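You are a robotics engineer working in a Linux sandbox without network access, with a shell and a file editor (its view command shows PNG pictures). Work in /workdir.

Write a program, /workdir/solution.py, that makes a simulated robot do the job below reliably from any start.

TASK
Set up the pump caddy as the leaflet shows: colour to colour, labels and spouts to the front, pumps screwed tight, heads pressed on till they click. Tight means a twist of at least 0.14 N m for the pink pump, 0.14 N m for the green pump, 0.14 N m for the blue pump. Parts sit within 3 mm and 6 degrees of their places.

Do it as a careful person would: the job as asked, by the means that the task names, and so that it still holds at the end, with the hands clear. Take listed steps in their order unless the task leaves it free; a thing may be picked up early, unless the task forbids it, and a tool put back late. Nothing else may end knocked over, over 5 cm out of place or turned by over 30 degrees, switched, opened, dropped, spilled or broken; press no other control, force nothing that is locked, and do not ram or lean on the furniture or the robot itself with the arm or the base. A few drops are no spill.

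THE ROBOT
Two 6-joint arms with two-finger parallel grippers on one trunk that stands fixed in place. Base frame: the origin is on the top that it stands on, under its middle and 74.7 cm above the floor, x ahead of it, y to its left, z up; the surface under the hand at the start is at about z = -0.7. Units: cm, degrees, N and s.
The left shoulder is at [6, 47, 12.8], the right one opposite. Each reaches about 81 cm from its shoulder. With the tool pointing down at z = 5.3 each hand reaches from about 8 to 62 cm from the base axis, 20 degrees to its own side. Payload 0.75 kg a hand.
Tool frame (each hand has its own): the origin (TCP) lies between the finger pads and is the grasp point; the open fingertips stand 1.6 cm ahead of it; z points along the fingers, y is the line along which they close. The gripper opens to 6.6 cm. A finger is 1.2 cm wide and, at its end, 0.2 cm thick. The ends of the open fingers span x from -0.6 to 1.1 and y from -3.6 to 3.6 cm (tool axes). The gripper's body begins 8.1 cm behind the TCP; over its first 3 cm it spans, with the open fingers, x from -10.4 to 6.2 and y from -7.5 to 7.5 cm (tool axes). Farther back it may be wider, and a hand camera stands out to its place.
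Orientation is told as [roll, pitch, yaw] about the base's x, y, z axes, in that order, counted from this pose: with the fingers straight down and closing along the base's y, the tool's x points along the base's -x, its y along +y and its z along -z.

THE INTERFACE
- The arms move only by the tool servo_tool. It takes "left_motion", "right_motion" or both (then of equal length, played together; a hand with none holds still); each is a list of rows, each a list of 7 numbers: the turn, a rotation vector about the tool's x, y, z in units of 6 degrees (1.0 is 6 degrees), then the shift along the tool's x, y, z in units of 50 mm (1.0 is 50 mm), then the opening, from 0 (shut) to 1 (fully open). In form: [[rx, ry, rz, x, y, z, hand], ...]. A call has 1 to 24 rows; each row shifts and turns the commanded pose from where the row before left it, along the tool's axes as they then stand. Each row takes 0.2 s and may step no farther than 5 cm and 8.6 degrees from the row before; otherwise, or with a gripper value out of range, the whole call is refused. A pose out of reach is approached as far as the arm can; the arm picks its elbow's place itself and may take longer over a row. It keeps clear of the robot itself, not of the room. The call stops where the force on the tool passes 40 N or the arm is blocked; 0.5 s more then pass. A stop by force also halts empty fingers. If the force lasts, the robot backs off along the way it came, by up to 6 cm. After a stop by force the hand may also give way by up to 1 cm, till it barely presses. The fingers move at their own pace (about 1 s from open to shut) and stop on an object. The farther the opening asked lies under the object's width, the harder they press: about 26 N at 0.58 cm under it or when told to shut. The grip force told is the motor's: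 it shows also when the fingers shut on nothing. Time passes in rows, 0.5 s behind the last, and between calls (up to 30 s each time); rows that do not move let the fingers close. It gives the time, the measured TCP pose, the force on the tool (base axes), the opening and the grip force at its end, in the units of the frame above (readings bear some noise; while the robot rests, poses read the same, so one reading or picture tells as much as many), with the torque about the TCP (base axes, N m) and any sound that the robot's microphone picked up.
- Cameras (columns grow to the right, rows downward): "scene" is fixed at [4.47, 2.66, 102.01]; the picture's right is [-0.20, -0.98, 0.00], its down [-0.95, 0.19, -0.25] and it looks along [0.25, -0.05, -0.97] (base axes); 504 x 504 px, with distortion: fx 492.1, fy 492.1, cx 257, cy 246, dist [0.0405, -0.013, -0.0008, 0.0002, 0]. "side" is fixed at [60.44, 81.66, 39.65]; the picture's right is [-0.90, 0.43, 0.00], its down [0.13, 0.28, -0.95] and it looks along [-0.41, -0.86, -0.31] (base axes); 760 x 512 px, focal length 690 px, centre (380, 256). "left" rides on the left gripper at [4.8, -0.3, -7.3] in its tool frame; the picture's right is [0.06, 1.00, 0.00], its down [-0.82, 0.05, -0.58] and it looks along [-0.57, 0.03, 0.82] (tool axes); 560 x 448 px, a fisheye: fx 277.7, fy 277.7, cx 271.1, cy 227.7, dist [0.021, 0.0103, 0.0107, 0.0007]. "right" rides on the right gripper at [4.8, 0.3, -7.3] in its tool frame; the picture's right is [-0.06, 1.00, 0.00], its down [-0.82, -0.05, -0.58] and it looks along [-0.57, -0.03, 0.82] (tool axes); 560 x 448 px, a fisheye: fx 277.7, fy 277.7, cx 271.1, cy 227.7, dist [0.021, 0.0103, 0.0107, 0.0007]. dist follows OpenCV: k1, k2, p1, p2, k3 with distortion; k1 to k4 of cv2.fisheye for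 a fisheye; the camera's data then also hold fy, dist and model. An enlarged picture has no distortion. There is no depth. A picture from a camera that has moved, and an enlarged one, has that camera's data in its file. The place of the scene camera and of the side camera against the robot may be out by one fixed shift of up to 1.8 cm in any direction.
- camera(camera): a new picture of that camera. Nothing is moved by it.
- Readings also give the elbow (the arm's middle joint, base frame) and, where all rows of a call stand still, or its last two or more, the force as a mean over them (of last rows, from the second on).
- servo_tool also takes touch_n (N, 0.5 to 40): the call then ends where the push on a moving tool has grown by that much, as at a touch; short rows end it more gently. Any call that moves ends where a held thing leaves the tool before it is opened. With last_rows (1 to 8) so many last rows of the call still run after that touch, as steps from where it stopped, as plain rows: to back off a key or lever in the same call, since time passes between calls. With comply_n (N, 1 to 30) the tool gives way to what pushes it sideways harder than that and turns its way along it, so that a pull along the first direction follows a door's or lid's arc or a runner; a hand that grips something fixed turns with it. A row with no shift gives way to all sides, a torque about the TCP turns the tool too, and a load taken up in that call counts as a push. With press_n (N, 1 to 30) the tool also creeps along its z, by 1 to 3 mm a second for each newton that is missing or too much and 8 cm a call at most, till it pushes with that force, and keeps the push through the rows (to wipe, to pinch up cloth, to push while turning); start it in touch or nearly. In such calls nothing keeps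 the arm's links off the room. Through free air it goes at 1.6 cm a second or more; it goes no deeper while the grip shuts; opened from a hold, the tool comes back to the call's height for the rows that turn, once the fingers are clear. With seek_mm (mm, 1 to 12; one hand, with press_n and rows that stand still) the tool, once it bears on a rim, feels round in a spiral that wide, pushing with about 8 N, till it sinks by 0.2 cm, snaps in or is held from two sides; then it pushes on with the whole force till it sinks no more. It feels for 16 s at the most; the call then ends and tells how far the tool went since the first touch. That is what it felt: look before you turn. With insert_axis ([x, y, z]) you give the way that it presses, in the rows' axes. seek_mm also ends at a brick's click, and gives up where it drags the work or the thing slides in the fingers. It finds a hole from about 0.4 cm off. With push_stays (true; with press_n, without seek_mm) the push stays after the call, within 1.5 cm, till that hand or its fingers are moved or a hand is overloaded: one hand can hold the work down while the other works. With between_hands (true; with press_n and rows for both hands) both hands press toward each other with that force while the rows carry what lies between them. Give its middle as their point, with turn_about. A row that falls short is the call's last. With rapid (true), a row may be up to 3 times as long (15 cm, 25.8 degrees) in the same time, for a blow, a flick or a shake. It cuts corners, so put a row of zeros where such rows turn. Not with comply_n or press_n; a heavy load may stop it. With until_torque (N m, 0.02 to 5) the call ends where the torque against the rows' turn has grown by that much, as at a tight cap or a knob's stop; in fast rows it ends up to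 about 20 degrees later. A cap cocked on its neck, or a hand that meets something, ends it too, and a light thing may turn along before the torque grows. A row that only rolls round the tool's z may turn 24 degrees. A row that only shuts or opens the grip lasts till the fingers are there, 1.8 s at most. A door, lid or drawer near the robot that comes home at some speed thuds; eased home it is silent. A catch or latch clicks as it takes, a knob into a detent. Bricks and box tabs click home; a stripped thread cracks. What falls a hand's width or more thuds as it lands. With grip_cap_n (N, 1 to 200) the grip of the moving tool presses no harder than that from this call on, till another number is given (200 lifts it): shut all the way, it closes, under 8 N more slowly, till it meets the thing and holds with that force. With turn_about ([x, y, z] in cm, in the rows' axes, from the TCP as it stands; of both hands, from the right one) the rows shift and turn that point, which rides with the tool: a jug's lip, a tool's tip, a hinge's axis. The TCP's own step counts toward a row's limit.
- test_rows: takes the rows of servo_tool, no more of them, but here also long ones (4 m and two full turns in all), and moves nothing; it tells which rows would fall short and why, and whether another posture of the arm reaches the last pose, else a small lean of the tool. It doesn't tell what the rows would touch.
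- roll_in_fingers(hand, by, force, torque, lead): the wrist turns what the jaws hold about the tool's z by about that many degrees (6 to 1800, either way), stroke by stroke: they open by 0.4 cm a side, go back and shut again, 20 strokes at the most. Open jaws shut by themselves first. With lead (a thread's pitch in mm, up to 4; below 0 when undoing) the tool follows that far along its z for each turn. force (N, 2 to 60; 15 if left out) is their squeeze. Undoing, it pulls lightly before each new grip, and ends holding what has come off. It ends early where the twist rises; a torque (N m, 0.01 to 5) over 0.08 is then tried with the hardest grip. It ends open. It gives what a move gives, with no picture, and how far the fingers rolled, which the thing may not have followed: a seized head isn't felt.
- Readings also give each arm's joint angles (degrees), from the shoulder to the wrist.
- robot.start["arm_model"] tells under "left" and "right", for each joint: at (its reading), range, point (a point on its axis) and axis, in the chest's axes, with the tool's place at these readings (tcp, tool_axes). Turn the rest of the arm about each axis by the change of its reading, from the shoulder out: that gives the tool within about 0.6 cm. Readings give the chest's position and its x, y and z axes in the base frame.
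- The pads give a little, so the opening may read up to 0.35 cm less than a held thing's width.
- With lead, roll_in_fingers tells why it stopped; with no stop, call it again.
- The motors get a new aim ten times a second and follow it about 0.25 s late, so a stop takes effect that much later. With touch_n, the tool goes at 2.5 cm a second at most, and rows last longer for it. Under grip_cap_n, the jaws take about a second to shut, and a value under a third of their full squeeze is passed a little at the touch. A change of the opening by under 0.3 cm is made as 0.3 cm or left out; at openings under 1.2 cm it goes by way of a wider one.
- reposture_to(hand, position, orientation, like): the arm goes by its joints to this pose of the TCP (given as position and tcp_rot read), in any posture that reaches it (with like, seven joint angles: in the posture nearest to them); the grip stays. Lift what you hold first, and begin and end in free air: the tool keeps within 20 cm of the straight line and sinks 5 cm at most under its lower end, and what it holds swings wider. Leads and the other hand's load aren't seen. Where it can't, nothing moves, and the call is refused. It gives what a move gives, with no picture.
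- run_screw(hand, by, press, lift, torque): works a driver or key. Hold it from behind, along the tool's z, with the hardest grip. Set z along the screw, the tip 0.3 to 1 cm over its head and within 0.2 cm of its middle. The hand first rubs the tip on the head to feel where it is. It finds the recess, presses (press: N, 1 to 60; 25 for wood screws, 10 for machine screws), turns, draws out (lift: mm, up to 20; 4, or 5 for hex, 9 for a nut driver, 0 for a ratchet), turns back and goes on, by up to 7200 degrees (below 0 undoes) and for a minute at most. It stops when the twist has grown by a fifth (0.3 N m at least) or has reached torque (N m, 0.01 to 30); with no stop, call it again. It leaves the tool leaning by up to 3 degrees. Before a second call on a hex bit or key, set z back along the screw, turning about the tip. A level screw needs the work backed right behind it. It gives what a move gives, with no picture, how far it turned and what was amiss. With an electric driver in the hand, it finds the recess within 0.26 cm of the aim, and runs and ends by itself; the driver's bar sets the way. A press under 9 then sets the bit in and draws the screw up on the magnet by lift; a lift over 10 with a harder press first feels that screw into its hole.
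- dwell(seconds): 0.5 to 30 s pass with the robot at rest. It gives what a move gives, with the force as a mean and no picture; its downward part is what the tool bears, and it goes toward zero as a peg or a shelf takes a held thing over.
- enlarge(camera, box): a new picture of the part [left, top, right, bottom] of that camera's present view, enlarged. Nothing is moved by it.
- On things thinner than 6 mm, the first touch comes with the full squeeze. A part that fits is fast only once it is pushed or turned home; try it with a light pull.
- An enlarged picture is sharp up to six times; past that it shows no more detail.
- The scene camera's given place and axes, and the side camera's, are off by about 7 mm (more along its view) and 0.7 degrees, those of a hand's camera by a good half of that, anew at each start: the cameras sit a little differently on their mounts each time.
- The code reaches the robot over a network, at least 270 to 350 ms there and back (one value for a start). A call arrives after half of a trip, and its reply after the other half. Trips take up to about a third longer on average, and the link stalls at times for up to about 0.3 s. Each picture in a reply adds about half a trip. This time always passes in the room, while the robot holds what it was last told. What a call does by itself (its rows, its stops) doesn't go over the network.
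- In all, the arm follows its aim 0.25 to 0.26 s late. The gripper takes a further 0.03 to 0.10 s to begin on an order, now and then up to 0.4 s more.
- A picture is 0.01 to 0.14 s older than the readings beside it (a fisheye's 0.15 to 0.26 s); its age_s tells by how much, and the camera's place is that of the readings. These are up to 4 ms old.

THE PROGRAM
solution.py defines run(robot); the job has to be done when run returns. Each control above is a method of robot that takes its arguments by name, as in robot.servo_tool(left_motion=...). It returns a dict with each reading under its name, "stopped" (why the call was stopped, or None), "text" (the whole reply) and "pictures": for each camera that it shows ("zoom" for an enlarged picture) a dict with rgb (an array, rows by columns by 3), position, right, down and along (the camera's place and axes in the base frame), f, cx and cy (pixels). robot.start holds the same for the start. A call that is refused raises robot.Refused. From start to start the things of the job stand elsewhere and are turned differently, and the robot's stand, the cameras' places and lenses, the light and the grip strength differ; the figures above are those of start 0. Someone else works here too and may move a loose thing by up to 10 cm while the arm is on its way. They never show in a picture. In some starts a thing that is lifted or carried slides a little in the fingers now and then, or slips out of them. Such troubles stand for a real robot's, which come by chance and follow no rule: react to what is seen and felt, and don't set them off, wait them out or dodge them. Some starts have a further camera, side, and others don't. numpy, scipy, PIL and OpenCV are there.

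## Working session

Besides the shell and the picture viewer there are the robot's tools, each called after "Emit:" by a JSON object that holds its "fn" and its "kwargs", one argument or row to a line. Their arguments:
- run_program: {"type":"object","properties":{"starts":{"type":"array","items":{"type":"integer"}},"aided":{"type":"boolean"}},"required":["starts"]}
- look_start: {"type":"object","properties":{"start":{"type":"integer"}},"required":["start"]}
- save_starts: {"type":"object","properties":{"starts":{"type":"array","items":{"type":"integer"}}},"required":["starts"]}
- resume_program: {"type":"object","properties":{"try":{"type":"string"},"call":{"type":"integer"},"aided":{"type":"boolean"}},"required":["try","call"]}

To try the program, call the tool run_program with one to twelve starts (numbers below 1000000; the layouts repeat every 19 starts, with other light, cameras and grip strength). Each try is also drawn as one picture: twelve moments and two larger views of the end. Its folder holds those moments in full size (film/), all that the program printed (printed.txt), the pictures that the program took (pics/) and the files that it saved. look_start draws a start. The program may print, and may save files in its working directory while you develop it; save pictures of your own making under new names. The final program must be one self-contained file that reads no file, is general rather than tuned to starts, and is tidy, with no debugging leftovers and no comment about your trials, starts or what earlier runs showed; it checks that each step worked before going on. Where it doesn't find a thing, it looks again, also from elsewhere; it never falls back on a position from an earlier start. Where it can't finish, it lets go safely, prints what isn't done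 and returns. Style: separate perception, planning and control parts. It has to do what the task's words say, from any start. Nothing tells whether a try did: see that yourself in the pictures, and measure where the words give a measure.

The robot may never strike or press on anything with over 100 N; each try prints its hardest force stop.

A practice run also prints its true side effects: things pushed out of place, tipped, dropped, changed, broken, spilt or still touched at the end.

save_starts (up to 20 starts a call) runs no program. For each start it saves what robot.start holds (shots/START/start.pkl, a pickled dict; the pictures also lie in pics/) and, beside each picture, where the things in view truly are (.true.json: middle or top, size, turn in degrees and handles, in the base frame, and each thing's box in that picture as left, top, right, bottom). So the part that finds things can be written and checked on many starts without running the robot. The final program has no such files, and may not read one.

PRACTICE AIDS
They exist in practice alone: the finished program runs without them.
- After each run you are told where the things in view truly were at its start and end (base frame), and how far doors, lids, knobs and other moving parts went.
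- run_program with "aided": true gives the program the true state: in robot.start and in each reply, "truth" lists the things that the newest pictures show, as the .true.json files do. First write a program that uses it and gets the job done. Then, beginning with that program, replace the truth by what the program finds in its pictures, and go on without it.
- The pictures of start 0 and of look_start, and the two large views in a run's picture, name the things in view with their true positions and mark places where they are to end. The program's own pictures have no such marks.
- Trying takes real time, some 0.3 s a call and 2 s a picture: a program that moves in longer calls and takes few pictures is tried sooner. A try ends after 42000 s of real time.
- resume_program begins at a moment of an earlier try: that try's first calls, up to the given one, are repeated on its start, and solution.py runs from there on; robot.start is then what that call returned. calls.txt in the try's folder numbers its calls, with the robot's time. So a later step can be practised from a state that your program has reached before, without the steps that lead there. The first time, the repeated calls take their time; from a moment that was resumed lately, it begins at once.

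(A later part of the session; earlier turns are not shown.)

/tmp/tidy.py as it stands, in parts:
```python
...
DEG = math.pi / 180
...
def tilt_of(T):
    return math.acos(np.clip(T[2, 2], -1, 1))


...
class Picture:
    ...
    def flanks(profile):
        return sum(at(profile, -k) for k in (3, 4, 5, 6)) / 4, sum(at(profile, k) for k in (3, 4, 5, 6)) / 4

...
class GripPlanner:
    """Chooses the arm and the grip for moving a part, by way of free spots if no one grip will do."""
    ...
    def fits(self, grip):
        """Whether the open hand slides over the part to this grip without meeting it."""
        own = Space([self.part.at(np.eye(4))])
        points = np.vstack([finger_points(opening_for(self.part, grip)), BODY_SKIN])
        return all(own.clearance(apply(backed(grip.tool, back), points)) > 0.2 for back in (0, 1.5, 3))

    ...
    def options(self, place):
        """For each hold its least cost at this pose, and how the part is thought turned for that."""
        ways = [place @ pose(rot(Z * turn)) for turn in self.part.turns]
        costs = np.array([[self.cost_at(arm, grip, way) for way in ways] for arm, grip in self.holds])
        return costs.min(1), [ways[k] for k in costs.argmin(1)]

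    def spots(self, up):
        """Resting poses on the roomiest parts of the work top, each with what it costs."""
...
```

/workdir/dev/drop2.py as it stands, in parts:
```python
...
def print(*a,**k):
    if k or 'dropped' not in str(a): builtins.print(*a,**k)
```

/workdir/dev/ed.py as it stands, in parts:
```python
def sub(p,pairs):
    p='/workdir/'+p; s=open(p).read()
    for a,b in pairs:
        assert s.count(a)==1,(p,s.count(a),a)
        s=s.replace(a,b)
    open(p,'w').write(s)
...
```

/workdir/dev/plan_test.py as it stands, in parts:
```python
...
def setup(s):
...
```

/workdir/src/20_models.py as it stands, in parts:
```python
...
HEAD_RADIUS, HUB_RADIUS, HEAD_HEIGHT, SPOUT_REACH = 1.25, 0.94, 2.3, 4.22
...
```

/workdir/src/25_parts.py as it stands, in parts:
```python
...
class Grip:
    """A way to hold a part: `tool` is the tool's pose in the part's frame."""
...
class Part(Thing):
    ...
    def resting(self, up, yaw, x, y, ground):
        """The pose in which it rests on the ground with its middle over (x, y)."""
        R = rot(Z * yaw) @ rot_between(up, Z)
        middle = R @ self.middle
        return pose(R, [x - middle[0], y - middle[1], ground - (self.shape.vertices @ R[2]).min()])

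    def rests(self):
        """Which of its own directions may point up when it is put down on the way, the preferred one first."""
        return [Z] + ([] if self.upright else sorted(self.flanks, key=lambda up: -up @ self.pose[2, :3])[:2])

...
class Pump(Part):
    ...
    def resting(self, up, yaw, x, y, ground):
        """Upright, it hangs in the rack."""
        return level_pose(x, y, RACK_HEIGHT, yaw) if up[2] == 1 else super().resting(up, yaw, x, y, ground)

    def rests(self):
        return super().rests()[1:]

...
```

```bash
cd /workdir && cat src/25_parts.py; cat dev/plan_test.py
```

```text
class Space:
    """Tells how near points come to a set of things."""

    def __init__(self, things):
        placed = [(solid, thing.pose) for thing in things for solid in thing.shape.solids]
        self.middles = np.array([apply(T, solid.middle) for solid, T in placed])
        self.radii = np.array([solid.radius for solid, _ in placed])
        self.normals = [solid.normals @ T[:3, :3].T for solid, T in placed]
        self.offsets = [solid.offsets + normals @ T[:3, 3] for (solid, T), normals in zip(placed, self.normals)]

    def clearance(self, points, limit=4.0):
        bounds = cdist(self.middles, points) - self.radii[:, None]
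        for k in np.flatnonzero(bounds.min(1) < limit):
            near = points[bounds[k] < limit]
            if len(near):
                limit = min(limit, (near @ self.normals[k].T - self.offsets[k]).max(1).min())
        return limit


class Grip:
    """A way to hold a part: `tool` is the tool's pose in the part's frame."""

    def __init__(self, point, closing_deg, lean_deg, pad, width, cost=0.0):
        """The pad point (in the tool's frame) lies on the part's point; the fingers lean about their closing line."""
        closing = rot(Z * closing_deg * DEG) @ Y
        along = rot(closing * lean_deg * DEG) @ -Z
        R = np.c_[np.cross(closing, along), closing, along]
        self.tool, self.point = pose(R, point - R @ pad), np.asarray(point, float)
        self.lean, self.width = lean_deg, width
        self.pinch = width < 0.5  # on a wall so thin that the opening does not tell whether it is held
        self.cost = cost + (lean_deg / 35) ** 2 * (1.0 if lean_deg < 0 else 1.5)


class Part(Thing):
    """One of the things to be put together. `pose` is None until it has been found."""

    kind = None
    FULL_TURN = 2 * math.pi
    period = FULL_TURN  # turned about its own axis by this, its outline is the same; 0 if round
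    turns = (0.0,)  # turns about its own axis that make no difference to the job
    ups = (Z,)  # which of its own directions mostly point up when it lies loose
    rare_ups = ()  # which other ones may do so after a tumble
    flanks = ()  # which ones may point up when it is laid down on the way to being set upright
    mass = 0.02  # kg
    spare = 1.6  # how much wider than the part the fingers open to take it
    approach = 5.0  # the straight stretch along the fingers before a grip and after letting go
    gates = ()  # the heights over its seat at which it has to find its way into an opening, the highest first
    lead_in = 0.65  # how far it is lowered past a gate to tell that it is in
    proud = 0.0  # how high over its seat it stands until it is screwed or pressed home
    clings = False  # whether it is apt to stay on a finger that has let go of it
    play = 0.12  # how far from where its seat is thought to be it can sit
    turn_allowed = 9 * DEG  # how far from the front it may seem to be turned; a pocket itself allows only 3 degrees
    seating_force = 6.0  # N
    grips = ()

    def __init__(self, colour, shape, seat, host):
        super().__init__(f"{colour} {self.kind}" if colour else self.kind, shape, None)
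        self.colour = colour
        self.own_seat, self.host = seat, host  # its place in the frame of the thing that takes it
        self.guest = None  # the part that it takes in turn
        self.seated = False  # whether the last look showed it in its seat
        self.caught = False  # whether a thread or a catch holds it there
        self.fastened = not self.proud
        self.last_seen = np.zeros(3)
        self.body = [s for s in shape.solids if s.edge == colour or not colour]
        corners = np.vstack([s.vertices for s in self.body])
        self.middle = (corners.min(0) + corners.max(0)) / 2

    @property
    def seat(self):
        return self.host.pose @ self.own_seat

    @property
    def hosts(self):
        """The things that bear it, from its own host down to the caddy."""
        return [self.host] + (self.host.hosts if isinstance(self.host, Part) else [])

    @property
    def upright(self):
        return tilt_of(self.pose) < 25 * DEG

    @property
    def all_ups(self):
        """Directions of its own, evenly spread, that stand for all the ways in which it can lie askew."""
        return [rot(Z * turn) @ rot(X * tilt) @ Z for tilt in np.linspace(0, math.pi, 9)
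                for count in [max(1, round(2.5 * self.period * math.sin(tilt)))]
                for turn in np.linspace(0, self.period, count, endpoint=False)]

    @property
    def host_in_place(self):
        return all(host.seated for host in self.hosts[:-1])

    @property
    def ready_to_seat(self):
        return True

    @property
    def done(self):
        return self.seated and self.fastened and self.faces_front

    @property
    def faces_front(self):
        yaw = yaw_of(inverse(self.seat) @ self.pose)
        return not self.period or min(abs(wrap(yaw - turn)) for turn in self.turns) < self.turn_allowed

    @property
    def turned_to_fit(self):
        return self.faces_front

    def steady(self, place):
        """Whether it can stay in this pose without leaning on something."""
        return True

    def shows_to(self, eye, others):
        """How well a camera there would see whether it sits right, from 0 to 1."""
        return 1.0

    def over_seat(self, place, within=1.5):
        return self.host_in_place and place is not None and np.linalg.norm(place[:2, 3] - self.seat[:2, 3]) < within

    def note(self, place):
        """Takes in a measured pose. In its seat the part stands upright, within its play."""
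        self.pose, self.last_seen = place, apply(place, self.middle)
        self.seated = (self.over_seat(place, 0.2 + self.play) and self.ready_to_seat and self.turned_to_fit
                       and tilt_of(place) < 5 * DEG and -0.4 < self.height_over_seat < 0.3 + 1.3 * self.proud)
        if self.seated:
            least, most = [-self.play, -self.play, 0], [self.play, self.play, 2 * self.proud]
            offset = np.clip((place - self.seat)[:3, 3], least, most)
            self.pose = level_pose(*self.seat[:3, 3] + offset, yaw_of(place))
        elif not self.over_seat(place):
            self.caught, self.fastened = False, not self.proud

    @property
    def height_over_seat(self):
        """Of its highest point."""
        return apply(self.pose, self.shape.vertices)[:, 2].max() - apply(self.seat, self.shape.vertices)[:, 2].max()

    def lose(self):
        if self.pose is not None:
            self.last_seen = apply(self.pose, self.middle)
        self.pose, self.seated = None, False

    def resting(self, up, yaw, x, y, ground):
        """The pose in which it rests on the ground with its middle over (x, y)."""
        R = rot(Z * yaw) @ rot_between(up, Z)
        middle = R @ self.middle
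        return pose(R, [x - middle[0], y - middle[1], ground - (self.shape.vertices @ R[2]).min()])

    def rests(self):
        """Which of its own directions may point up when it is put down on the way, the preferred one first."""
        return [Z] + ([] if self.upright else sorted(self.flanks, key=lambda up: -up @ self.pose[2, :3])[:2])

    def lift(self, place):
        """How far it is to be drawn straight up from this pose."""
        return 2.0 + (self.gates[0] if self.over_seat(place) else 0.0)


class Trough(Part):
    kind, period, turns, gates = "trough", math.pi, (0.0, math.pi), (CADDY_SIZE[2] - SLOT_FLOOR,)
    grips = [Grip([x, side * (TROUGH_SIZE[1] - width) / 2, TROUGH_SIZE[2]], 0, lean, [0.3, 0, 1.0], width,
                  cost + abs(x + 2.5) / 5)
             for side, width, cost, xs in ((0, TROUGH_SIZE[1], 0.0, (-2.5, 0.0, 2.5)),
                                           (0, TROUGH_SIZE[1], 3.0, (-6.0, 6.0)),
                                           (1, TROUGH_WALL, 4.0, (-2.5,)), (-1, TROUGH_WALL, 4.0, (-2.5,)))
             for x in xs for lean in (0, -15, -30, -45, 15, 30)]

    def __init__(self, caddy):
        super().__init__(None, trough_shape(), level_pose(0, SLOT_Y, SLOT_FLOOR), caddy)

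    def steady(self, place):
        return abs(place[2, :3]).max() > math.cos(16 * DEG)


class Bottle(Part):
    kind, period, ups, gates = "bottle", math.pi / 2, (Z, Y), (CADDY_SIZE[2] - POCKET_FLOOR,)
    flanks, mass, approach, seating_force = (X, Y, -X, -Y), 0.2, 6.5, 10.0
    grips = [Grip([0, 0, height], closing, lean, [0.2, 0, FINGERTIP - depth], BOTTLE_WIDTH, cost)
             for height, depth, cost, leans in ((7.4, 1.0, 0.0, (0, -15, -30, -45, 15, 30)),
                                                (5.8, 0.4, 0.5, (-45, -60, -75, 45, 60)),
                                                (4.8, 0.5, 0.0, (-90, 90)),
                                                (2.8, 0.4, 1.0, (-90, 90, -115, 115, -135, 135)),
                                                (5.5, -0.4, 2.0, (-60, -90, 60, 90)),
                                                (4.5, -1.35, 6.0, (-90, 90)))
             for closing in (0, 90, 180, 270) for lean in leans]

    def __init__(self, colour, caddy, x):
        super().__init__(colour, bottle_shape(colour), level_pose(x, POCKET_Y, POCKET_FLOOR), caddy)
        self.forget_label()

    @property
    def ready_to_seat(self):
        return self.label_known

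    def shows_to(self, eye, others):
        """Counts the sides that may bear the label."""
        sides = [0] if self.label_known else np.flatnonzero(self.sides >= min(0, self.sides.max()))
        normals = np.array([self.pose[:3, :3] @ rot(Z * side * math.pi / 2) @ -Y for side in sides])
        points = apply(self.pose, LABEL_HEIGHT * Z) + normals * BOTTLE_WIDTH / 2
        return (ramp((unit(eye - points) * normals).sum(1), 0.3, 0.5) * ~hidden(eye, points, others)).sum()

    def note(self, place):
        super().note(place)
        self.reshape()

    def lose(self):
        super().lose()
        self.forget_label()

    def reshape(self):
        """Out of its seat, its shape includes the parts that are fast on it."""
        fast = [] if self.seated or self.guest is None else [self.guest.caught, self.guest.guest.caught]
        self.shape = bottle_shape(self.colour, self.label_known, sum(fast))

    def forget_label(self):
        self.label_known = False
        self.sides = np.zeros(4)  # for each side, from the front round to the right: above 0 a label, below 0 plain
        self.reshape()

    def note_sides(self, verdicts):
        """Takes in what a picture showed of its sides, and turns the pose's front to the label once that is sure."""
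        self.sides = np.sign(self.sides) + verdicts
        best, second = np.argsort(-self.sides, kind="stable")[:2]
        self.label_known = self.sides[best] > max(0, self.sides[second]) or self.sides[best] == 0 > self.sides[second]
        if self.label_known:
            self.pose, self.sides = self.pose @ pose(rot(Z * best * math.pi / 2)), np.roll(self.sides, -best)
        self.note(self.pose)


class Pump(Part):
    kind, period, turns, ups = "pump", 0.0, np.arange(24) * 15 * DEG, (Z, unit([0, 1, 0.17]))
    gates = (TUBE_LENGTH + BOTTLE_HEIGHT - COLLAR_SEAT, BOTTLE_HEIGHT - COLLAR_SEAT)
    flanks, lead_in, proud, play, clings = ups[1:], 0.52, 0.75, 0.25, True
    grips = [Grip([0, 0, 1.15 if lean else 1.0], 0, lean, [0.25 if lean else 0.0, 0, 1.0], 2 * COLLAR_RADIUS)
             for lean in (0, -15, -30, -45, -60, -85, 15, 30, 45, 60, 85)]
    twisting_grips = [Grip([0, 0, 1.0], closing, 0, [0, 0, 1.0], 2 * COLLAR_RADIUS) for closing in range(0, 360, 10)]

    def __init__(self, colour, bottle):
        super().__init__(colour, pump_shape(colour), level_pose(0, 0, COLLAR_SEAT), bottle)
        bottle.guest = self
        self.twist = 0.0  # N m, as read when it was last turned

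    def resting(self, up, yaw, x, y, ground):
        """Upright, it hangs in the rack."""
        return level_pose(x, y, RACK_HEIGHT, yaw) if up[2] == 1 else super().resting(up, yaw, x, y, ground)

    def rests(self):
        return super().rests()[1:]

    def lift(self, place):
        return super().lift(place) if self.over_seat(place) or tilt_of(place) > 25 * DEG else TUBE_LENGTH + 1.5


class Head(Part):
    kind, gates, spare, approach = "head", (STEM_TOP - HEAD_SEAT,), 1.2, 4.5
    lead_in, proud, play, turn_allowed, seating_force = 0.47, 0.4, 0.25, 3.5 * DEG, 10.0
    flanks = (unit([0.96, 0.21, 0.19]), unit([-0.96, 0.21, 0.19]))
    rare_ups = (-Z, *flanks)
    grips = [Grip([0, 0, 1.75], side + off, lean, [0.2, 0, 0.8], 2 * HEAD_RADIUS, (off / 40) ** 2)
             for side in (90, 270) for off in (0, -18, 18, -35, 35) for lean in (0, -15, -30, -45, -55, 15, 30, 45)]
    # From end to end: out of a tight corner, or up from its side.
    grips += [Grip([0, HEAD_RADIUS - HEAD_LENGTH / 2, 1.75], end, lean, [0.2, 0, 0.8], HEAD_LENGTH, 9.0)
              for end in (0, 180) for lean in (-15, -30, -45, -55, 15, 30, 45)]
    grips += [Grip([0, HEAD_RADIUS - HEAD_LENGTH / 2, 1.75], closing, lean, [0.3, 0, 1.07], HEAD_LENGTH, 12.0)
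              for closing, lean in ((11, 36), (169, 36), (191, -44), (349, -44))]
    # By the hub: from its top over to its side.
    grips += [Grip([0, 0, 0.45], closing, lean, [0.3, 0, 1.15], 2 * HUB_RADIUS)
              for closing, lean in ((12, 121), (168, 121), (192, -134), (348, -134))]
    pressing_grips = [Grip([0, 0, 1.75], side + off, lean, [0.2, 0, 0.8], 2 * HEAD_RADIUS,
                           cost + (off / 40) ** 2 + abs(lean) / 3)
                      for side, cost in ((90, 0.4), (270, 0.0))
                      for off in (0, -18, 18, -35, 35) for lean in (0, -8, 8, -15, 15)]

    def __init__(self, colour, pump):
        super().__init__(colour, head_shape(colour), level_pose(0, 0, HEAD_SEAT), pump)
        pump.guest = self

    @property
    def seat(self):
        """The spout points to the caddy's front, however the pump is turned."""
        return pose(self.hosts[-1].pose[:3, :3], apply(self.host.pose, self.own_seat[:3, 3]))

    @property
    def turned_to_fit(self):
        return True

    def turn_told_by(self, points):
        return (points[:, 1] < -2.0).sum() >= 7

    def shows_to(self, eye, others):
        """Its turn shows by both of its ends, and they do not stand out against a thing of their own colour."""
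        spout = box_corners((-0.7, 0.7), (-2.5, -3.4, -SPOUT_REACH), (1.75,))
        rim = np.array([rot(Z * angle) @ [1.5, 0, 1.85] for angle in np.linspace(0, math.pi, 5)])
        return 1.0 - max(hidden(eye, apply(self.pose, end), others, colour=self.colour).mean() for end in (spout, rim))


def ground_level(x, y):
    """The height of the work top."""
    return 0.0 if y > BOARD_FRONT and x < BOARD_END else -BOARD_THICKNESS


def in_work_area(x, y):
    return abs(x) < 52 and -34 < y < LEAFLET_FOOT


class World:
    """What is known about the work place. `base` is the pose of the robot's base frame in it."""

    def __init__(self, order, base):
        self.base = base
        self.caddy = Thing("caddy", caddy_shape(order), np.eye(4))
        self.leaflet = Thing("leaflet", leaflet_shape(), np.eye(4))
        self.top = Thing("top", WORK_TOP, np.eye(4))
        self.rack = None
        self.trough = Trough(self.caddy)
        self.bottles = [Bottle(colour, self.caddy, k * POCKET_PITCH) for colour, k in zip(order, (-1, 0, 1))]
        self.pumps = [Pump(bottle.colour, bottle) for bottle in self.bottles]
        self.heads = [Head(pump.colour, pump) for pump in self.pumps]
        self.steps = [[self.trough], self.bottles, self.pumps, self.heads]
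        self.parts = sum(self.steps, [])

    def add_rack(self):
        """The rack stands under the pumps that hang in it."""
        points = np.array([p.pose[:2, 3] for p in self.pumps if p.pose is not None and p.upright and not p.seated])
        if len(points) > 1:
            a, b = max(itertools.combinations(points, 2), key=lambda ends: np.linalg.norm(ends[0] - ends[1]))
            place = level_pose(*(a + b) / 2, 0, heading(b - a) - math.pi / 2)
            self.rack = Thing("rack", rack_shape(), place)

    def move_caddy(self, place):
        for part in [part for part in self.parts if part.over_seat(part.pose)]:
            part.pose = place @ inverse(self.caddy.pose) @ part.pose
            part.last_seen = apply(part.pose, part.middle)
        self.caddy.pose = place

    def things(self, *without):
        """The things on the work top whose poses are known; a bottle out of its seat stands for what is fast on it."""
        parts = [part for part in self.parts if part.pose is not None and (part.host_in_place or not part.caught)]
        return [t for t in (self.caddy, self.leaflet, self.rack, *parts) if t is not None and t not in without]

    def obstacles(self, *without):
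        fixtures = [self.top, Thing("next", NEXT_STATION, np.eye(4)), Thing("stands", ROBOT_STANDS, self.base)]
        return self.things(*without) + [t for t in fixtures if t not in without]

    def surface(self, x, y):
        """The height of the caddy or else of the work top."""
        on_caddy = np.all(abs(apply(inverse(self.caddy.pose), [x, y, 0])) < CADDY_SIZE / 2)
        return CADDY_SIZE[2] if on_caddy else ground_level(x, y)

    def in_caddy_body(self, points, depth=0.7):
        """Which points lie that deep in the caddy itself, not in one of its hollows."""
        x, y, z = apply(inverse(self.caddy.pose), points).T

        def within(middle_x, middle_y, size, grown):
            return (abs(x - middle_x) < size[0] / 2 + grown) & (abs(y - middle_y) < size[1] / 2 + grown)

        pockets = np.any([within(k * POCKET_PITCH, POCKET_Y, [POCKET_WIDTH] * 2, depth) for k in (-1, 0, 1)], axis=0)
        surface = np.select([pockets, within(0, SLOT_Y, SLOT_SIZE, depth)], [POCKET_FLOOR, SLOT_FLOOR], CADDY_SIZE[2])
        return within(0, 0, CADDY_SIZE, -depth) & (z < surface - depth)

    def bears(self, part, place):
        """Whether a part can rest in a pose: not sunk into the top or the caddy, and steady or leaning on something."""
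        points = apply(place, part.shape.skin)
        lowest, grounds = points[:, 2].min(), [ground_level(x, y) for x, y, _ in points]
        if lowest < min(grounds) - 0.5 or self.in_caddy_body(points).any():
            return False
        return (lowest < max(grounds) + 0.6 and part.steady(place)
                or Space(self.obstacles(part, self.top)).clearance(points) < 0.5)
from dv import *
NAMES={'pink bottle':'pink shampoo bottle','green bottle':'green conditioner bottle','blue bottle':'blue body wash bottle','trough':'drip trough'}
def tname(n): return NAMES.get(n) or (n if n.endswith('pump') else n.replace('head','pump head'))
class FakeRobot:
    def __init__(s,start): s.start=start
def setup(s):
    start=pickle.load(open(f'../shots/{s}/start.pkl','rb')); T={}
    for f in glob.glob(f'../shots/{s}/pics/*.true.json'):
        for t in json.load(open(f))['things']: T[t['name']]=t
    P=[T[c+' pump'] for c in COLOURS]; m=np.mean([t['centre'] for t in P],0); C=level_pose(*m[:2],m[2]-6.22,P[0]['yaw']*DEG)@level_pose(-25.5,-4.06,0); W=World(COLOURS,inverse(C))
    for p in W.parts:
        t=T.get(tname(p.name))
        if t is None: print('missing',p.name); continue
        R=rot(Z*t['yaw']*DEG)
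        if t['tilt']>45: R=R@rot(X*math.pi/2)
        v=p.shape.vertices; p.pose=W.base@pose(R,t['centre']-R@((v.min(0)+v.max(0))/2))
    W.add_rack(); arms=[Arm(FakeRobot(start),side) for side in SIDES]
    for a in arms: a.calibration=Calibration(a.kinematics,W.base,a.told_mount); a.q=PARKED.copy()
    return W,arms
if __name__=='__main__':
  for s in map(int,sys.argv[1:]):
    W,arms=setup(s); out=[]; t0=time.time()
    for p in W.parts:
        if p.pose is None: p.pose=p.seat; p.seated=True; continue
        txt=p.name[0]+p.kind[0]+':'
        for k in range(4):
            p.label_known=p.upright
            try: leg=GripPlanner(arms,W,p).plan({})
            except Trouble as t: txt+='FAIL'; break
            txt+='%s%d/%.1f%s'%(leg.arm.side[0].upper(),leg.grip.lean,leg.cost,'' if leg.final else '>(%d,%d)'%tuple(leg.end[:2,3])); p.pose=leg.end
            if leg.final: break
        p.pose=p.seat; p.seated=True; out.append(txt)
    print(s,' '.join(out),'%.0fs'%(time.time()-t0),flush=True)
```

```bash
cd /workdir && cat src/70_task.py
```

```text
# ======================================================================================
# The job: getting about and looking
# ======================================================================================

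class Station:
    """The arms and the cameras at the work place."""

    SEARCH_POINTS = ((0, 0), (18, 4), (-18, 4), (0, 14), (0, -13), (-34, 6), (33, 4), (20, -12), (-20, -12))

    def __init__(self, robot):
        self.robot = robot
        self.arms = [Arm(robot, side) for side in SIDES]
        self.scene = SceneCamera(robot)
        self.world, self.eyes = None, {}

    def go(self, arm, goal, margin=2.0):
        """Brings an arm to a posture, with the other arm out of the way."""
        if goal is None:
            raise Trouble(f"the {arm.side} arm cannot reach there")
        for other in self.arms:
            if other is not arm and goal is not PARKED:
                self.park(other)
        route = plan_route(arm, self.world, goal, margin)
        if route is None:
            raise Trouble(f"the {arm.side} arm has no free way")
        arm.travel(route)
        arm.correction = np.eye(4)

    def park(self, *arms):
        for arm in arms:
            if not is_parked(arm):
                self.go(arm, PARKED)
                arm.forget_aim()  # a stop of the other arm changes this one's aim too

    def survey(self):
        self.park(*self.arms)
        self.scene.survey()

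    def prepare(self):
        for arm in self.arms:
            arm.travel([PARKED])
        self.world = self.scene.find_caddy() or self.scene.find_caddy()
        if self.world is None:
            raise Trouble("the caddy is not to be seen")
        self.scene.survey()
        for arm in self.arms:
            arm.calibration = Calibration(arm.kinematics, self.world.base, arm.told_mount)
            self.eyes[arm] = HandCamera(self.robot, arm, self.world)
            self.calibrate(arm)
            self.world.base = arm.calibration.base
        self.survey()

    def calibrate(self, arm):
        """Looks at the caddy from postures as unlike as may be, to learn how the arm's readings err."""
        eye, used, good = self.eyes[arm], [], 0
        while good < 6 and len(used) < 10:
            first = good == 0
            slopes, distance, margin = ((15, 30), 27, 3.9) if first else ((10, 28, 45, 60), 21, 2.5)
            views = plan_views([arm], self.world, CADDY_SIZE * Z, slopes, distance, margin)
            if not views:
                break
            view = max(views, key=lambda v: min([np.linalg.norm(v.posture - q) for q in used] + [90]) - 30 * v.cost)
            used.append(view.posture)
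            self.go(arm, view.posture, margin - 0.4)
            picture = eye.shoot()
            if not arm.calibration.mount_sightings:
                eye.fix_mount()
            if eye.first_fix() if first else eye.fix_hand():
                good += 1
                eye.white = picture.white if eye.white is None else eye.white
        log("calib", arm.calibration.values[:12], arm.calibration.values[12:18], arm.calibration.values[18:])
        if good < 2:
            raise Trouble(f"the {arm.side} hand's camera does not make out the caddy")

    def look(self, arm):
        if arm.held and not arm.grips_load:
            raise Trouble(f"the {arm.held.name} has slipped from the fingers")
        self.eyes[arm].look()
        return self.eyes[arm]

    def look_round(self, target, slopes, distance, count, gain=lambda eye: 1.0):
        """Looks at a point from one place after another. Yields the camera that has looked."""
        taken = []
        while len(taken) < count:
            view = best_view(plan_views(self.arms, self.world, target, slopes, distance), gain, taken)
            if view is None:
                return
            taken.append(view)
            view.arm.opening = FULL_OPENING
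            self.go(view.arm, view.posture)
            yield self.look(view.arm)

    def examine(self, part):
        """Looks at a part from close by until two views agree on how it lies. If none do, it is lost."""
        def in_sight(point):
            return 1.6 - hidden(point, apply(part.pose, part.shape.skin), self.world.things(part)).mean()

        for eye in self.look_round(part.last_seen, (25, 40), 21, 3, in_sight):
            found = eye.search(part)
            log("examine", part.name, None if found is None else (found[:3, 3], found[2, :3]))
            if found is not None:
                agreed = abs(apply(found, part.shape.vertices) - apply(part.pose, part.shape.vertices)).max() < 0.9
                if not agreed:
                    part.lose()
                part.note(found)
                if isinstance(part, Bottle):
                    eye.read_label(part)
                if agreed:
                    return
        part.lose()

    def search(self, part):
        """Finds a part with the hand cameras: where it is thought to be, near its last place, all over the work top."""
        if part.seated:
            self.inspect([part])
        elif part.pose is not None:
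            self.examine(part)
        points = sorted(self.SEARCH_POINTS, key=lambda point: np.linalg.norm(point - part.last_seen[:2]))
        for point, count in [(part.last_seen[:2], 3)] + [(point, 1) for point in points]:
            for eye in self.look_round(np.r_[point, 4], (20, 45), 23, count) if part.pose is None else ():
                found = eye.search(part)
                if found is not None:
                    part.note(found)
                    self.examine(part)
                if part.pose is not None:
                    break
        if part.pose is None:
            raise Trouble(f"the {part.name} is not to be found")

    def take_stock(self, part):
        """After a mishap with a part: looks whether the other things have stayed in their places, and finds it."""
        self.survey()
        others = [other for other in self.world.parts
                  if other.seated and other.host is self.world.caddy and other is not part]
        if others:
            self.inspect(others)
        if part.host_in_place:
            self.search(part)

    def find_label(self, bottle):
        """Looks at the sides of a standing bottle until it is known which one bears the label."""
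        for eye in self.look_round(apply(bottle.pose, LABEL_HEIGHT * Z), (40, 52, 64), 20, 5,
                                   lambda point: bottle.shows_to(point, self.world.things(bottle))):
            eye.sight(bottle, bottle.pose)
            eye.read_label(bottle)
            if bottle.label_known:
                return

    def inspect(self, parts):
        """Looks at parts in the caddy; at those that do not show well or do not seem right, from elsewhere too."""
        doubted, unseen = list(parts), set(parts)

        def shown(part, point):
            return part.shows_to(point, self.world.things(part))

        middle = np.mean([part.last_seen for part in parts], axis=0)
        for eye in self.look_round(middle, (28, 45), 22, 3, lambda point: sum(shown(part, point) for part in doubted)):
            for part in list(doubted):
                found = eye.locate(part, part.pose, 0.13, 2.5)
                if found is not None:
                    part.note(found)
                    unseen.discard(part)
                    plain = eye.read_label(part) if isinstance(part, Bottle) \
                        else shown(part, eye.picture.pose[:3, 3]) > 0.5
                    if part.done and plain:
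                        doubted.remove(part)
                log("inspect", part.name, found is not None, part.done, part in doubted, None if found is None else (found[:3, 3], "%.1f" % (yaw_of(found) / DEG)))
            if not doubted:
                break
        for part in unseen:
            part.lose()


# ======================================================================================
# The job: handling the parts
# ======================================================================================

class Fitter:
    """Takes the parts to their seats and fastens them there."""

    NUDGES = 0.15 * np.array([[0, 0, 0], [0, 0, 0], X, -X, Y, -Y])  # where to aim, try by try, at an opening
    WOUND_BACK, WOUND_ON, WRIST_END = -150.0, 138.0, 164.0  # the wrist's roll in screwing, degrees
    SHAKE = 14.0  # degrees by which the open hand rolls to and fro to come free of a part
    TWIST_RISE = 0.09  # N m
    TWIST_FREE, TWIST_TIGHT, TWIST_FULL = 0.12, 0.2, 0.25  # N m as read, with about 0.05 of the wrist's own friction
    # Forces (N) on a head, each with how high it has to stand to be pressed so hard once it has clicked.
    CLICK_STEPS = ((14, 0.04), (18, 0.04), (22, 0.04), (26, 0.12), (30, math.inf), (35, math.inf))

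    def __init__(self, station):
        self.station, self.arms, self.world = station, station.arms, station.world
        self.tried = collections.defaultdict(collections.Counter)  # for each part, how often each arm and grip was used
        self.setbacks = collections.Counter()  # how often each thing has gone wrong with each part

    # ---- taking and leaving

    def close_in(self, arm, part, grip, place):
        """Brings the open fingers round a resting part, looking on the way. Gives the part's pose."""
        arm.opening = opening_for(part, grip)
        self.station.go(arm, arm.solve(stand_off(arm, place @ grip.tool, part.approach)))
        place = self.station.look(arm).sight(part, place)
        arm.move(stand_off(arm, place @ grip.tool, part.approach - 1.5))
        place = self.station.look(arm).sight(part, place)
        lag = arm.push(backed(place @ grip.tool, 0.9))
        if lag > 0.7 or arm.push(place @ grip.tool) > max(0.45, lag + 0.3):
            raise Trouble(f"the fingers met something on their way to the {part.name}")
        arm.settle(place @ grip.tool, shift=0.1, turn=1.0 * DEG, tries=3)
        return place

    def shut(self, arm, part, grip):
        arm.grip = grip
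        arm.set_opening(0.0)
        log("gripped", part.name, arm.width, arm.reply[arm.side + "_grip_force"])
        if not arm.grips_load:
            raise Trouble(f"the fingers did not close on the {part.name}")

    def came_along(self, arm, part, tool):
        """Looks whether a part has moved with the hand since the tool was in that pose."""
        eye = self.station.look(arm)
        along = arm.tool @ inverse(tool) @ part.pose
        found = eye.locate(part, along)
        log("along?", part.name, None if found is None else (found - along)[:3, 3])
        return found is not None and np.linalg.norm((found - along)[:3, 3]) < 0.7

    def lift_off(self, arm, height):
        """Lifts the load, unless it lifts its bottle too. Tells whether it came free."""
        part, tool = arm.held, arm.tool
        if isinstance(part.host, Part) and part.over_seat(arm.load):
            arm.move(shifted(tool, 1.6 * Z))
            if self.came_along(arm, part.hosts[-2], tool):
                arm.push(tool)
                part.caught = True
                return False
        arm.move(shifted(tool, Z * height))
        return True

    def take(self, part, leg):
        arm = leg.arm
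        place = self.close_in(arm, part, leg.grip, leg.start)
        self.shut(arm, part, leg.grip)
        tool = arm.tool
        arm.held, arm.hold, part.seated = part, inverse(tool) @ place, False
        self.station.look(arm)
        if not self.lift_off(arm, part.lift(place)):
            raise Trouble(f"the {part.name} holds on to its bottle")
        if leg.grip.pinch and not self.came_along(arm, part, tool):
            raise Trouble(f"the {part.name} has not come with the fingers")

    def draw_back(self, arm, part):
        """Draws the open hand back from a part, and makes sure that the part does not come along on a finger."""
        tool = arm.tool
        clear = stand_off(arm, tool, part.approach)
        for shake in (part.clings, True, True):
            for way in (1, -1) if shake else ():
                arm.roll(way * math.copysign(self.SHAKE, self.WOUND_ON - arm.solve(tool) @ arm.kinematics.roll))
            arm.move(blend(tool, clear, 1.6 / part.approach))
            if not self.came_along(arm, part, tool):
                break
            log("CLINGS", part.name)
            arm.push(tool)
        arm.move(clear)

    def let_go(self, arm):
        """Opens the fingers, draws back and looks how the part has come to rest."""
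        part = arm.held
        arm.relax()
        part.pose, arm.held = arm.load, None
        arm.set_opening(opening_for(part, arm.grip))
        self.draw_back(arm, part)
        self.station.look(arm).sight(part, part.pose)

    @staticmethod
    def over(arm, end, height):
        """The tool's pose that holds the load so high over a pose."""
        return shifted(end, Z * height) @ inverse(arm.hold)

    def hover(self, arm, end, height, leading=0.0):
        """Holds the load right over its goal, most exactly at the height `leading` on its axis."""
        target = self.over(arm, end, height)
        arm.move(target)
        reach = np.linalg.norm(arm.held.shape.vertices[:, :2], axis=1).max()
        arm.settle(target, apply(arm.hold, Z * leading), turn=np.array([0.7 * DEG, 0.7 * DEG, 0.04 / reach]))

    def set_down(self, arm, end):
        """Leaves the load in a resting pose."""
        lift = arm.held.lift(end)
        self.station.go(arm, arm.solve(self.over(arm, end, lift + 0.8)))
        self.station.look(arm)
        self.hover(arm, end, lift - 0.8)
        for height in (0.5, 0.0, -0.4, -0.8):
            if arm.push(self.over(arm, end, height)) > 0.25 + max(height, 0):
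                break
        self.let_go(arm)

    # ---- putting in

    @staticmethod
    def bear_down(arm, part, target, force, point):
        """Presses a part down and listens for a head's click. Tells why the arm stopped, if it did."""
        stopped = arm.press(target, force, point)
        if arm.clicked and isinstance(part, Head):
            part.caught = True
        return stopped

    def sink(self, arm, end, height):
        """Lowers the load to a height over its goal, pressing if it sticks. Tells whether it got there."""
        part, target = arm.held, self.over(arm, end, height)
        arm.push(target)
        for share in (0.4, 1.0):
            if arm.tool[2, 3] - target[2, 3] > 0.15 + 0.15 * share:
                self.bear_down(arm, part, target, share * part.seating_force, apply(arm.hold, part.middle))
        log("sunk to", arm.load[:3, 3] - end[:3, 3], "of %.2f" % height)
        return part.caught or arm.tool[2, 3] - target[2, 3] < 0.33

    def enter(self, arm, end, gate):
        """Brings the load into the opening that it meets at this height. Gives the pose of the seat as found."""
        part = arm.held
        leading = part.shape.vertices[:, 2].min() + part.gates[0] - gate
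        for tries, nudge in enumerate(self.NUDGES):
            if tries and not self.lift_off(arm, 1.0):
                return end
            goal = shifted(end, nudge)
            arm.move(self.over(arm, goal, gate + 1.0))
            self.station.look(arm)
            self.hover(arm, goal, gate + 0.35, leading)
            if self.sink(arm, goal, gate - part.lead_in):
                return goal
        raise Trouble(f"the {part.name} does not go in")

    def insert(self, arm, end):
        """Puts the load in its seat."""
        part = arm.held
        turn, above = inverse(part.seat) @ end, self.over(arm, end, part.lift(end))
        if isinstance(part, Head):  # from right above, it would hide the stem
            above = shifted(above, 4 * above[:3, 1] * np.sign(above[:3, 1] @ (arm.shoulder - above[:3, 3])))
        self.station.go(arm, arm.solve(above))
        eye = self.station.look(arm)
        if eye.misses_caddy:
            raise Trouble("the caddy is not where it was")
        if isinstance(part.host, Part):
            found = eye.locate(part.host, part.host.pose, 0.1, 1.0)
            if found is not None:
                offset = np.clip((found - part.host.pose)[:3, 3], -0.2, 0.2)
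                part.host.pose = shifted(part.host.pose, offset * [1, 1, 0])
        end = part.seat @ turn
        for gate in part.gates:
            goal = self.enter(arm, end, gate)
        if isinstance(part, Head) and not arm.grip.lean:  # leaning, the wrist is too soft to press straight
            self.click_held(arm, goal)
        else:
            self.sink(arm, goal, part.proud - 0.1)
        self.let_go(arm)
        log("inserted", part.name, part.seated, part.fastened, part.pose[:3, 3])
        if not part.seated:
            raise Trouble(f"the {part.name} does not sit right")

    # ---- fastening

    def click(self, arm, head, home):
        """Presses a head ever harder until it has been heard to click and is down. `home` is the tool's pose then."""
        point, before = apply(inverse(home), head.seat[:3, 3]), math.inf
        for force, gap in self.CLICK_STEPS:
            short = arm.tool[2, 3] - home[2, 3]
            is_down = head.caught and (short < gap or before - short < 0.08)
            if is_down or short < -0.45 or self.bear_down(arm, head, home, force, point):
                break
            before = short
        head.fastened = head.caught

    def click_held(self, arm, end):
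        """Presses the held head on. It stays on its stem, also where the fingers slide down it."""
        head = arm.held
        self.click(arm, head, self.over(arm, end, 0.0))
        arm.hold = inverse(arm.tool) @ shifted(head.seat, Z * (0.0 if head.caught else head.proud))

    def click_from_above(self, arm, head, grip):
        """Presses on a head's top with the tips of the shut fingers."""
        home = head.seat @ pose(grip.tool[:3, :3], Z * HEAD_HEIGHT) @ pose(position=[-0.2, 0, -FINGERTIP])
        arm.set_opening(0.0)
        arm.move(shifted(home, Z * (head.proud + 0.8)))
        arm.settle(shifted(home, Z * (head.proud + 0.8)), shift=0.1, turn=1.0 * DEG, tries=3)
        arm.push(shifted(home, Z * head.proud / 2))
        self.click(arm, head, home)
        arm.move(stand_off(arm, head.seat @ grip.tool, head.approach))
        arm.set_opening(FULL_OPENING)
        self.station.look(arm).sight(head, head.seat if head.caught else head.pose)

    def press_on(self, head):
        """Grips a head on its stem from above, turns its spout to the front and presses it home."""
        arm, grip = plan_on_seat(self.arms, self.world, head, head.pressing_grips)
        place = self.close_in(arm, head, grip, head.pose)
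        self.shut(arm, head, grip)
        arm.held, arm.hold = head, inverse(arm.tool) @ place
        arm.push(self.over(arm, head.seat, head.height_over_seat))
        self.click_held(arm, head.seat)
        self.let_go(arm)
        if head.seated and not head.fastened:
            self.click_from_above(arm, head, grip)
            head.fastened = head.caught = head.caught or head.seated and head.height_over_seat < 0.2

    def stroke(self, arm, snug):
        """Turns the gripped collar on until it is tight or the wrist is at its end. Gives the greatest twist."""
        if not snug:
            arm.press(arm.tool, 2.5, np.zeros(3))
            stopped = arm.roll(self.WOUND_ON - arm.rolled, 12.0, until_torque=self.TWIST_RISE)
            log("stroke to %.0f twist %.2f" % (arm.rolled, arm.twist), arm.tool[:3, 3], arm.reply[arm.side + "_contact_force"], arm.width)
            if not stopped and arm.twist < self.TWIST_FREE:
                return arm.twist
        start, width, twists = arm.tool[:3, 3], arm.width, [0.0]
        while len(twists) < 12 and max(twists) < self.TWIST_FULL and arm.rolled < self.WRIST_END:
            arm.roll(4.0)
            twists.append(arm.twist)
            log("  slice %.0f twist %.2f" % (arm.rolled, arm.twist), arm.tool[:3, 3] - start, arm.reply[arm.side + "_contact_force"], arm.width)
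            slipping = np.linalg.norm(arm.tool[:3, 3] - start) > 0.25 or arm.width < width - 0.06
            if slipping or len(twists) > 4 and max(twists) < self.TWIST_FREE:
                break
        return max(twists)

    def tighten(self, pump):
        """Screws a pump down until it holds the twist in two grips running and its collar is at the shoulder."""
        arm, grip = plan_on_seat(self.arms, self.world, pump, pump.twisting_grips, self.WOUND_BACK)
        place = self.close_in(arm, pump, grip, pump.pose)
        yaw, held_twist = yaw_of(place), False
        for _ in range(12):
            begin = arm.rolled
            self.shut(arm, pump, grip)
            pump.twist = self.stroke(arm, held_twist)
            tight, turned = pump.twist >= self.TWIST_TIGHT, arm.rolled - begin
            arm.relax()
            arm.set_opening(opening_for(pump, grip))
            arm.roll(-turned)
            arm.reposture(arm.q)
            place = level_pose(*self.station.look(arm).sight(pump, place)[:3, 3], yaw)
            log("STROKE turned %.0f tight %s height %.2f" % (turned, tight, pump.height_over_seat), place[:3, 3], truth_of(pump))
            pump.caught = pump.height_over_seat < pump.proud + 0.2
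            pump.fastened = tight and held_twist and turned < 40 and pump.height_over_seat < 0.3
            if pump.fastened or not pump.seated:
                break
            held_twist = tight
            arm.settle(place @ grip.tool, shift=0.08, turn=np.array([0.7, 0.7, 5]) * DEG, tries=4)
        self.draw_back(arm, pump)

    # ---- one part from where it lies to done

    def advance(self, part):
        """Does the next thing that the part needs."""
        if isinstance(part, Bottle) and part.upright and not part.label_known:
            self.station.find_label(part)
        if not (part.seated or part.caught):
            leg = GripPlanner(self.arms, self.world, part).plan(self.tried[part])
            log("LEG", part.name, leg.arm.side, "lean", leg.grip.lean, "at", leg.grip.point, "cost %.2f" % leg.cost, leg.final, leg.end[:3, 3])
            self.tried[part][leg.arm, leg.grip] += 1
            self.take(part, leg)
            (self.insert if leg.final else self.set_down)(leg.arm, leg.end)
        if (part.seated or part.caught) and not part.done:
            (self.tighten if isinstance(part, Pump) else self.press_on)(part)

    def free_hand(self, arm):
        """After a mishap: puts back what the hand still holds, and draws the hand clear."""
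        part = arm.held
        if part and arm.grips_load and not part.caught:
            with contextlib.suppress(Trouble):
                height = part.lift(arm.load) - (arm.load - part.seat)[2, 3] if part.over_seat(arm.load) else 0.0
                if height <= 0 or self.lift_off(arm, height):
                    self.set_down(arm, part.pose)
        if arm.held:
            if arm.grips_load and not part.caught:
                self.lower_to_rest(arm)
            part.pose, arm.held = arm.load, None
            if not part.caught:
                part.lose()
        if not is_parked(arm):
            arm.relax()
            arm.set_opening(min(arm.width + 1.0, FULL_OPENING))
            for target in (backed(arm.tool, 4), backed(arm.tool, 2), shifted(arm.tool, 2 * Z)):
                with contextlib.suppress(Trouble):
                    arm.move(target)
                    break

    @staticmethod
    def lower_to_rest(arm):
        """Lowers the load onto whatever is under it."""
        with contextlib.suppress(Trouble):
            while apply(arm.load, arm.held.shape.vertices)[:, 2].min() > -BOARD_THICKNESS:
                if arm.push(shifted(arm.tool, -Z)) > 0.7:
                    break

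    def install(self, part, attempts=10):
        """Works on a part until it is done, or the same thing has gone wrong again and again."""
        unsure = False
        for _ in range(attempts):
            try:
                if unsure or part.pose is None:
                    self.station.take_stock(part)
                if part.host_in_place and not part.done:
                    self.advance(part)
                if part.done or not part.host_in_place:
                    return
                unsure = False
            except Trouble as trouble:
                print(f"Setback: {trouble}.")
                log("TROUBLE", part.name, trouble)
                for arm in self.arms:
                    self.free_hand(arm)
                self.setbacks[part, str(trouble)] += 1
                if self.setbacks[part, str(trouble)] > 2:
                    return
                unsure = True


def assemble(station):
    """Takes the leaflet's steps in their order, and goes on only when a step has worked."""
    fitter, steps = Fitter(station), station.world.steps
    rounds = [0] * len(steps)
    while True:
        step = next((k for k, parts in enumerate(steps) if not all(part.done for part in parts)), None)
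        if step is None or rounds[step] == 3:
            return
        rounds[step] += 1
        for part in far_seats_first(steps[step]):
            if not part.done:
                fitter.install(part)
        if all(part.done for part in steps[step]):
            station.inspect(steps[step])


def report(world):
    left = [part.name for part in world.parts if not part.done] if world else ["everything"]
    if left:
        print(f"Not done: {', '.join(left)}.")
    else:
        twists = ", ".join(f"{pump.colour} {pump.twist:.2f}" for pump in world.pumps)
        print(f"The pump caddy is set up. Twist read on the pumps: {twists} N m.")


def run(robot):
    station = Station(robot)
    try:
        station.prepare()
        assemble(station)
        station.park(*station.arms)
    except Trouble as trouble:
        print(f"Stopped: {trouble}.")
    report(station.world)
```

```bash
cd /workdir/dev && cat ed.py && python3 - <<'EOF'
from ed import *
sub('25_parts.py','''    # By the hub: from its top over to its side.
    grips += [Grip([0, 0, 0.45], closing, lean, [0.3, 0, 1.15], 2 * HUB_RADIUS)
              for closing, lean in ((12, 121), (168, 121), (192, -134), (348, -134))]
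''','''    # By the hub: when it lies on its side or on its top.
    grips += [Grip([0, 0, 0.45], closing, lean, [0.3, 0, 1.15], 2 * HUB_RADIUS)
              for closings, leans in (((12, 168), (79, 121, 165)), ((192, 348), (-79, -134, -180)))
              for closing in closings for lean in leans]
''')
sub('25_parts.py','''    def turn_told_by(self, points):
        return (points[:, 1] < -2.0).sum() >= 7
''','''    def rests(self):
        return super().rests() + ([-Z] if tilt_of(self.pose) > 150 * DEG else [])

    def turn_told_by(self, points):
        return (points[:, 1] < -2.0).sum() >= 7
''')
EOF
cat dv.py; timeout 500 python3 t27.py h 1 6 v
```

```text
def sub(p,pairs):
    p='/workdir/'+p; s=open(p).read()
    for a,b in pairs:
        assert s.count(a)==1,(p,s.count(a),a)
        s=s.replace(a,b)
    open(p,'w').write(s)
def between(p,a,b,new):
    p='/workdir/'+p; s=open(p).read(); i=s.index(a); j=s.index(b,i+1) if b else len(s)
    open(p,'w').write(s[:i]+new+s[j:])
import glob,pickle,sys,json,time
for _p in sorted(glob.glob('/workdir/src/*.py')): exec(compile(open(_p).read(),_p,'exec'))
from sheet import sheet
np.set_printoptions(precision=2,suppress=True,linewidth=190,floatmode='fixed',sign=' ')
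def rpy2R(rpy): return Rotation.from_euler('xyz',rpy,degrees=True).as_matrix()@FINGERS_DOWN
def read_pose(o,h): return pose(rpy2R(o[h+'_tcp_rot']),o[h+'_position'])
def bgr(p): return np.ascontiguousarray((np.clip(p.rgb*0.9,0,1)*255).astype(np.uint8)[...,::-1])
def draw(p,fit=None,things=(),k=2):
    im=cv2.resize(bgr(p),None,fx=k,fy=k,interpolation=cv2.INTER_CUBIC)
    def dot(u,c): cv2.circle(im,(int((u[0]+.5)*k*16-8),int((u[1]+.5)*k*16-8)),18,c,-1,cv2.LINE_AA,4)
    if fit:
        for thing,points,normals,targets,sure,trust in fit.matches:
            px=p.project(apply(thing.pose,points)); m=fit.misses(thing,points,normals,targets)
            for u,mm,s in zip(px,m,sure): dot(u,(0,255,0) if abs(mm)<1.3 and s>.25 else (0,0,255) if s>.25 else (255,0,255))
    for t in things:
        eye=apply(inverse(t.pose),p.pose[:3,3])
        for line in [s.outline(eye) for s in t.shape.solids]+[m.points for m in t.shape.marks]:
            line=np.vstack([np.linspace(a,b,6) for a,b in zip(line,np.roll(line,-1,0))])
            px=np.clip(p.project(apply(t.pose,line)),-3000,3000); cv2.polylines(im,[((px+.5)*k*16-8).astype(np.int32)],True,(0,255,255),1,cv2.LINE_AA,4)
    return im
def truth_pose(c,yaw,h): return level_pose(c[0],c[1],c[2]-h,yaw*DEG)
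def fmt(tw): return str(tw/np.r_[1,1,1,DEG,DEG,DEG])
VERBOSE=[False]
def log(*a):
    if VERBOSE[0]: print(*a)
def keep_picture(*a): pass
L8 green head (3,12) yaw -132: FAIL 37s
L12 green head (-14,10) yaw -161: FAIL 29s
L10 green head (26,9) yaw -160: FAIL 34s
L10 blue head (27,3) yaw 142: FAIL 31s
L8 green head (18,6) yaw 94: FAIL 34s
L17 blue head (5,-8) yaw -48: FAIL 48s
fails 6 of 6Traceback (most recent call last):
  File "<stdin>", line 2, in <module>
TypeError: sub() takes 2 positional arguments but 3 were given
```

```bash
cd /workdir/dev && python3 - <<'EOF'
from ed import *
sub('src/25_parts.py',[('''    # By the hub: from its top over to its side.
    grips += [Grip([0, 0, 0.45], closing, lean, [0.3, 0, 1.15], 2 * HUB_RADIUS)
              for closing, lean in ((12, 121), (168, 121), (192, -134), (348, -134))]
''','''    # By the hub: when it lies on its side or on its top.
    grips += [Grip([0, 0, 0.45], closing, lean, [0.3, 0, 1.15], 2 * HUB_RADIUS)
              for closings, leans in (((12, 168), (79, 121, 165)), ((192, 348), (-79, -134, -180)))
              for closing in closings for lean in leans]
'''),('''    def turn_told_by(self, points):
        return (points[:, 1] < -2.0).sum() >= 7
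''','''    def rests(self):
        return super().rests() + ([-Z] if tilt_of(self.pose) > 150 * DEG else [])

    def turn_told_by(self, points):
        return (points[:, 1] < -2.0).sum() >= 7
''')])
EOF
cat > t81.py <<'EOF'
# which head grips are feasible on which rests at the free spots?
from plan_test import *
W,arms=setup(int(sys.argv[1]))
for q in sum(W.steps[:3],[]): q.pose=q.seat; q.seated=True
p=W.heads[0]; p.pose=p.resting(p.flanks[0],1.0,10,10,0)
G=GripPlanner(arms,W,p)
print('grips',len(p.grips),'fit',len(G.holds)//2,'unfit',[(g.lean,g.width) for g in p.grips if not G.fits(g)])
for name,up in (('Z',Z),('f0',p.flanks[0]),('f1',p.flanks[1]),('-Z',-Z)):
    sp=G.spots(up); C=np.array([G.options(pl)[0] for _,pl in sp])
    print(name,len(sp),' '.join('%s%d/%.1f:%d'%(a.side[0],g.lean,g.width,np.isfinite(C[:,k]).sum()) for k,(a,g) in enumerate(G.holds) if (g.cost>11 and g.lean in (36,-44) or g.width<2) and np.isfinite(C[:,k]).any()))
EOF
timeout 500 python3 t81.py 8; cat t80.py
```

```text
grips 110 fit 108 unfit [(-55, 2.5), (-55, 2.5)]
Z 120 l36/5.5:9 l36/5.5:10 l-44/5.5:11 l-44/5.5:12 r36/5.5:23 r36/5.5:22 r-44/5.5:29 r-44/5.5:29
f0 120 l36/5.5:13 l-44/5.5:13 l79/1.9:16 l121/1.9:9 l-79/1.9:13 l-134/1.9:9 r36/5.5:22 r-44/5.5:20 r79/1.9:60 r121/1.9:9 r-79/1.9:54 r-134/1.9:12
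f1 119 l36/5.5:12 l-44/5.5:12 l79/1.9:6 l121/1.9:8 l-79/1.9:7 l-134/1.9:10 r36/5.5:22 r-44/5.5:21 r79/1.9:66 r121/1.9:8 r-79/1.9:63 r-134/1.9:10
-Z 120 l121/1.9:9 l165/1.9:10 l121/1.9:9 l165/1.9:9 l-134/1.9:11 l-180/1.9:7 l-134/1.9:7 l-180/1.9:11 r121/1.9:14 r165/1.9:64 r121/1.9:7 r165/1.9:69 r-134/1.9:9 r-180/1.9:77 r-134/1.9:11 r-180/1.9:73
from plan_test import *
W,arms=setup(4); p=W.heads[0]; own=Space([p.at(np.eye(4))]); F=unit([.96,.21,.19])
def rep(g,ups,name):
    op=opening_for(p,g); pts=np.vstack([finger_points(op),BODY_SKIN])
    fit=min(own.clearance(apply(backed(g.tool,b),pts)) for b in (0,1.5,3)); shut=own.clearance(apply(g.tool,finger_points(g.width+.2)))
    out=[]
    for up in ups:
        T=p.resting(up,0,0,0,0)@g.tool
        out.append('tips %.2f body %.2f'%(apply(T,finger_points(op))[:,2].min(),apply(T,BODY_SKIN)[:,2].min()))
    print(name,'fit %.2f shut %.2f'%(fit,shut),*out,sep=' | ',end=' ')
for z0,pz in ((.4,1.1),(.45,1.2)):
  for c,sg in ((12,1),(192,-1)):
    for lean in (120,125,130,135):
        g=Grip([0,0,z0],c,sg*lean,[.3,0,pz],1.88); rep(g,(-Z,F),f'hub {z0} {pz} {c} {sg*lean}'); print()
for off,x0,pz in ((0,0,1.4),(0,0,1.45),(6,0,1.2),(12,0,.9),(12,0,1.)):
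  for c,sg in ((off,1),(180+off,-1)):
    for lean in (30,40,48):
        g=Grip([x0,-1.49,1.75],c,sg*lean,[.3,0,pz],5.47); rep(g,(F,Z),f'end {off} {pz} {c} {sg*lean}')
        n=rot(Z*off*DEG)@Y; print('tip',apply(inverse(g.tool),np.array([0,-3.9,1.74])-.32*n)[[0,2]],'disc',apply(inverse(g.tool),1.25*n+1.83*Z)[[0,2]])
```

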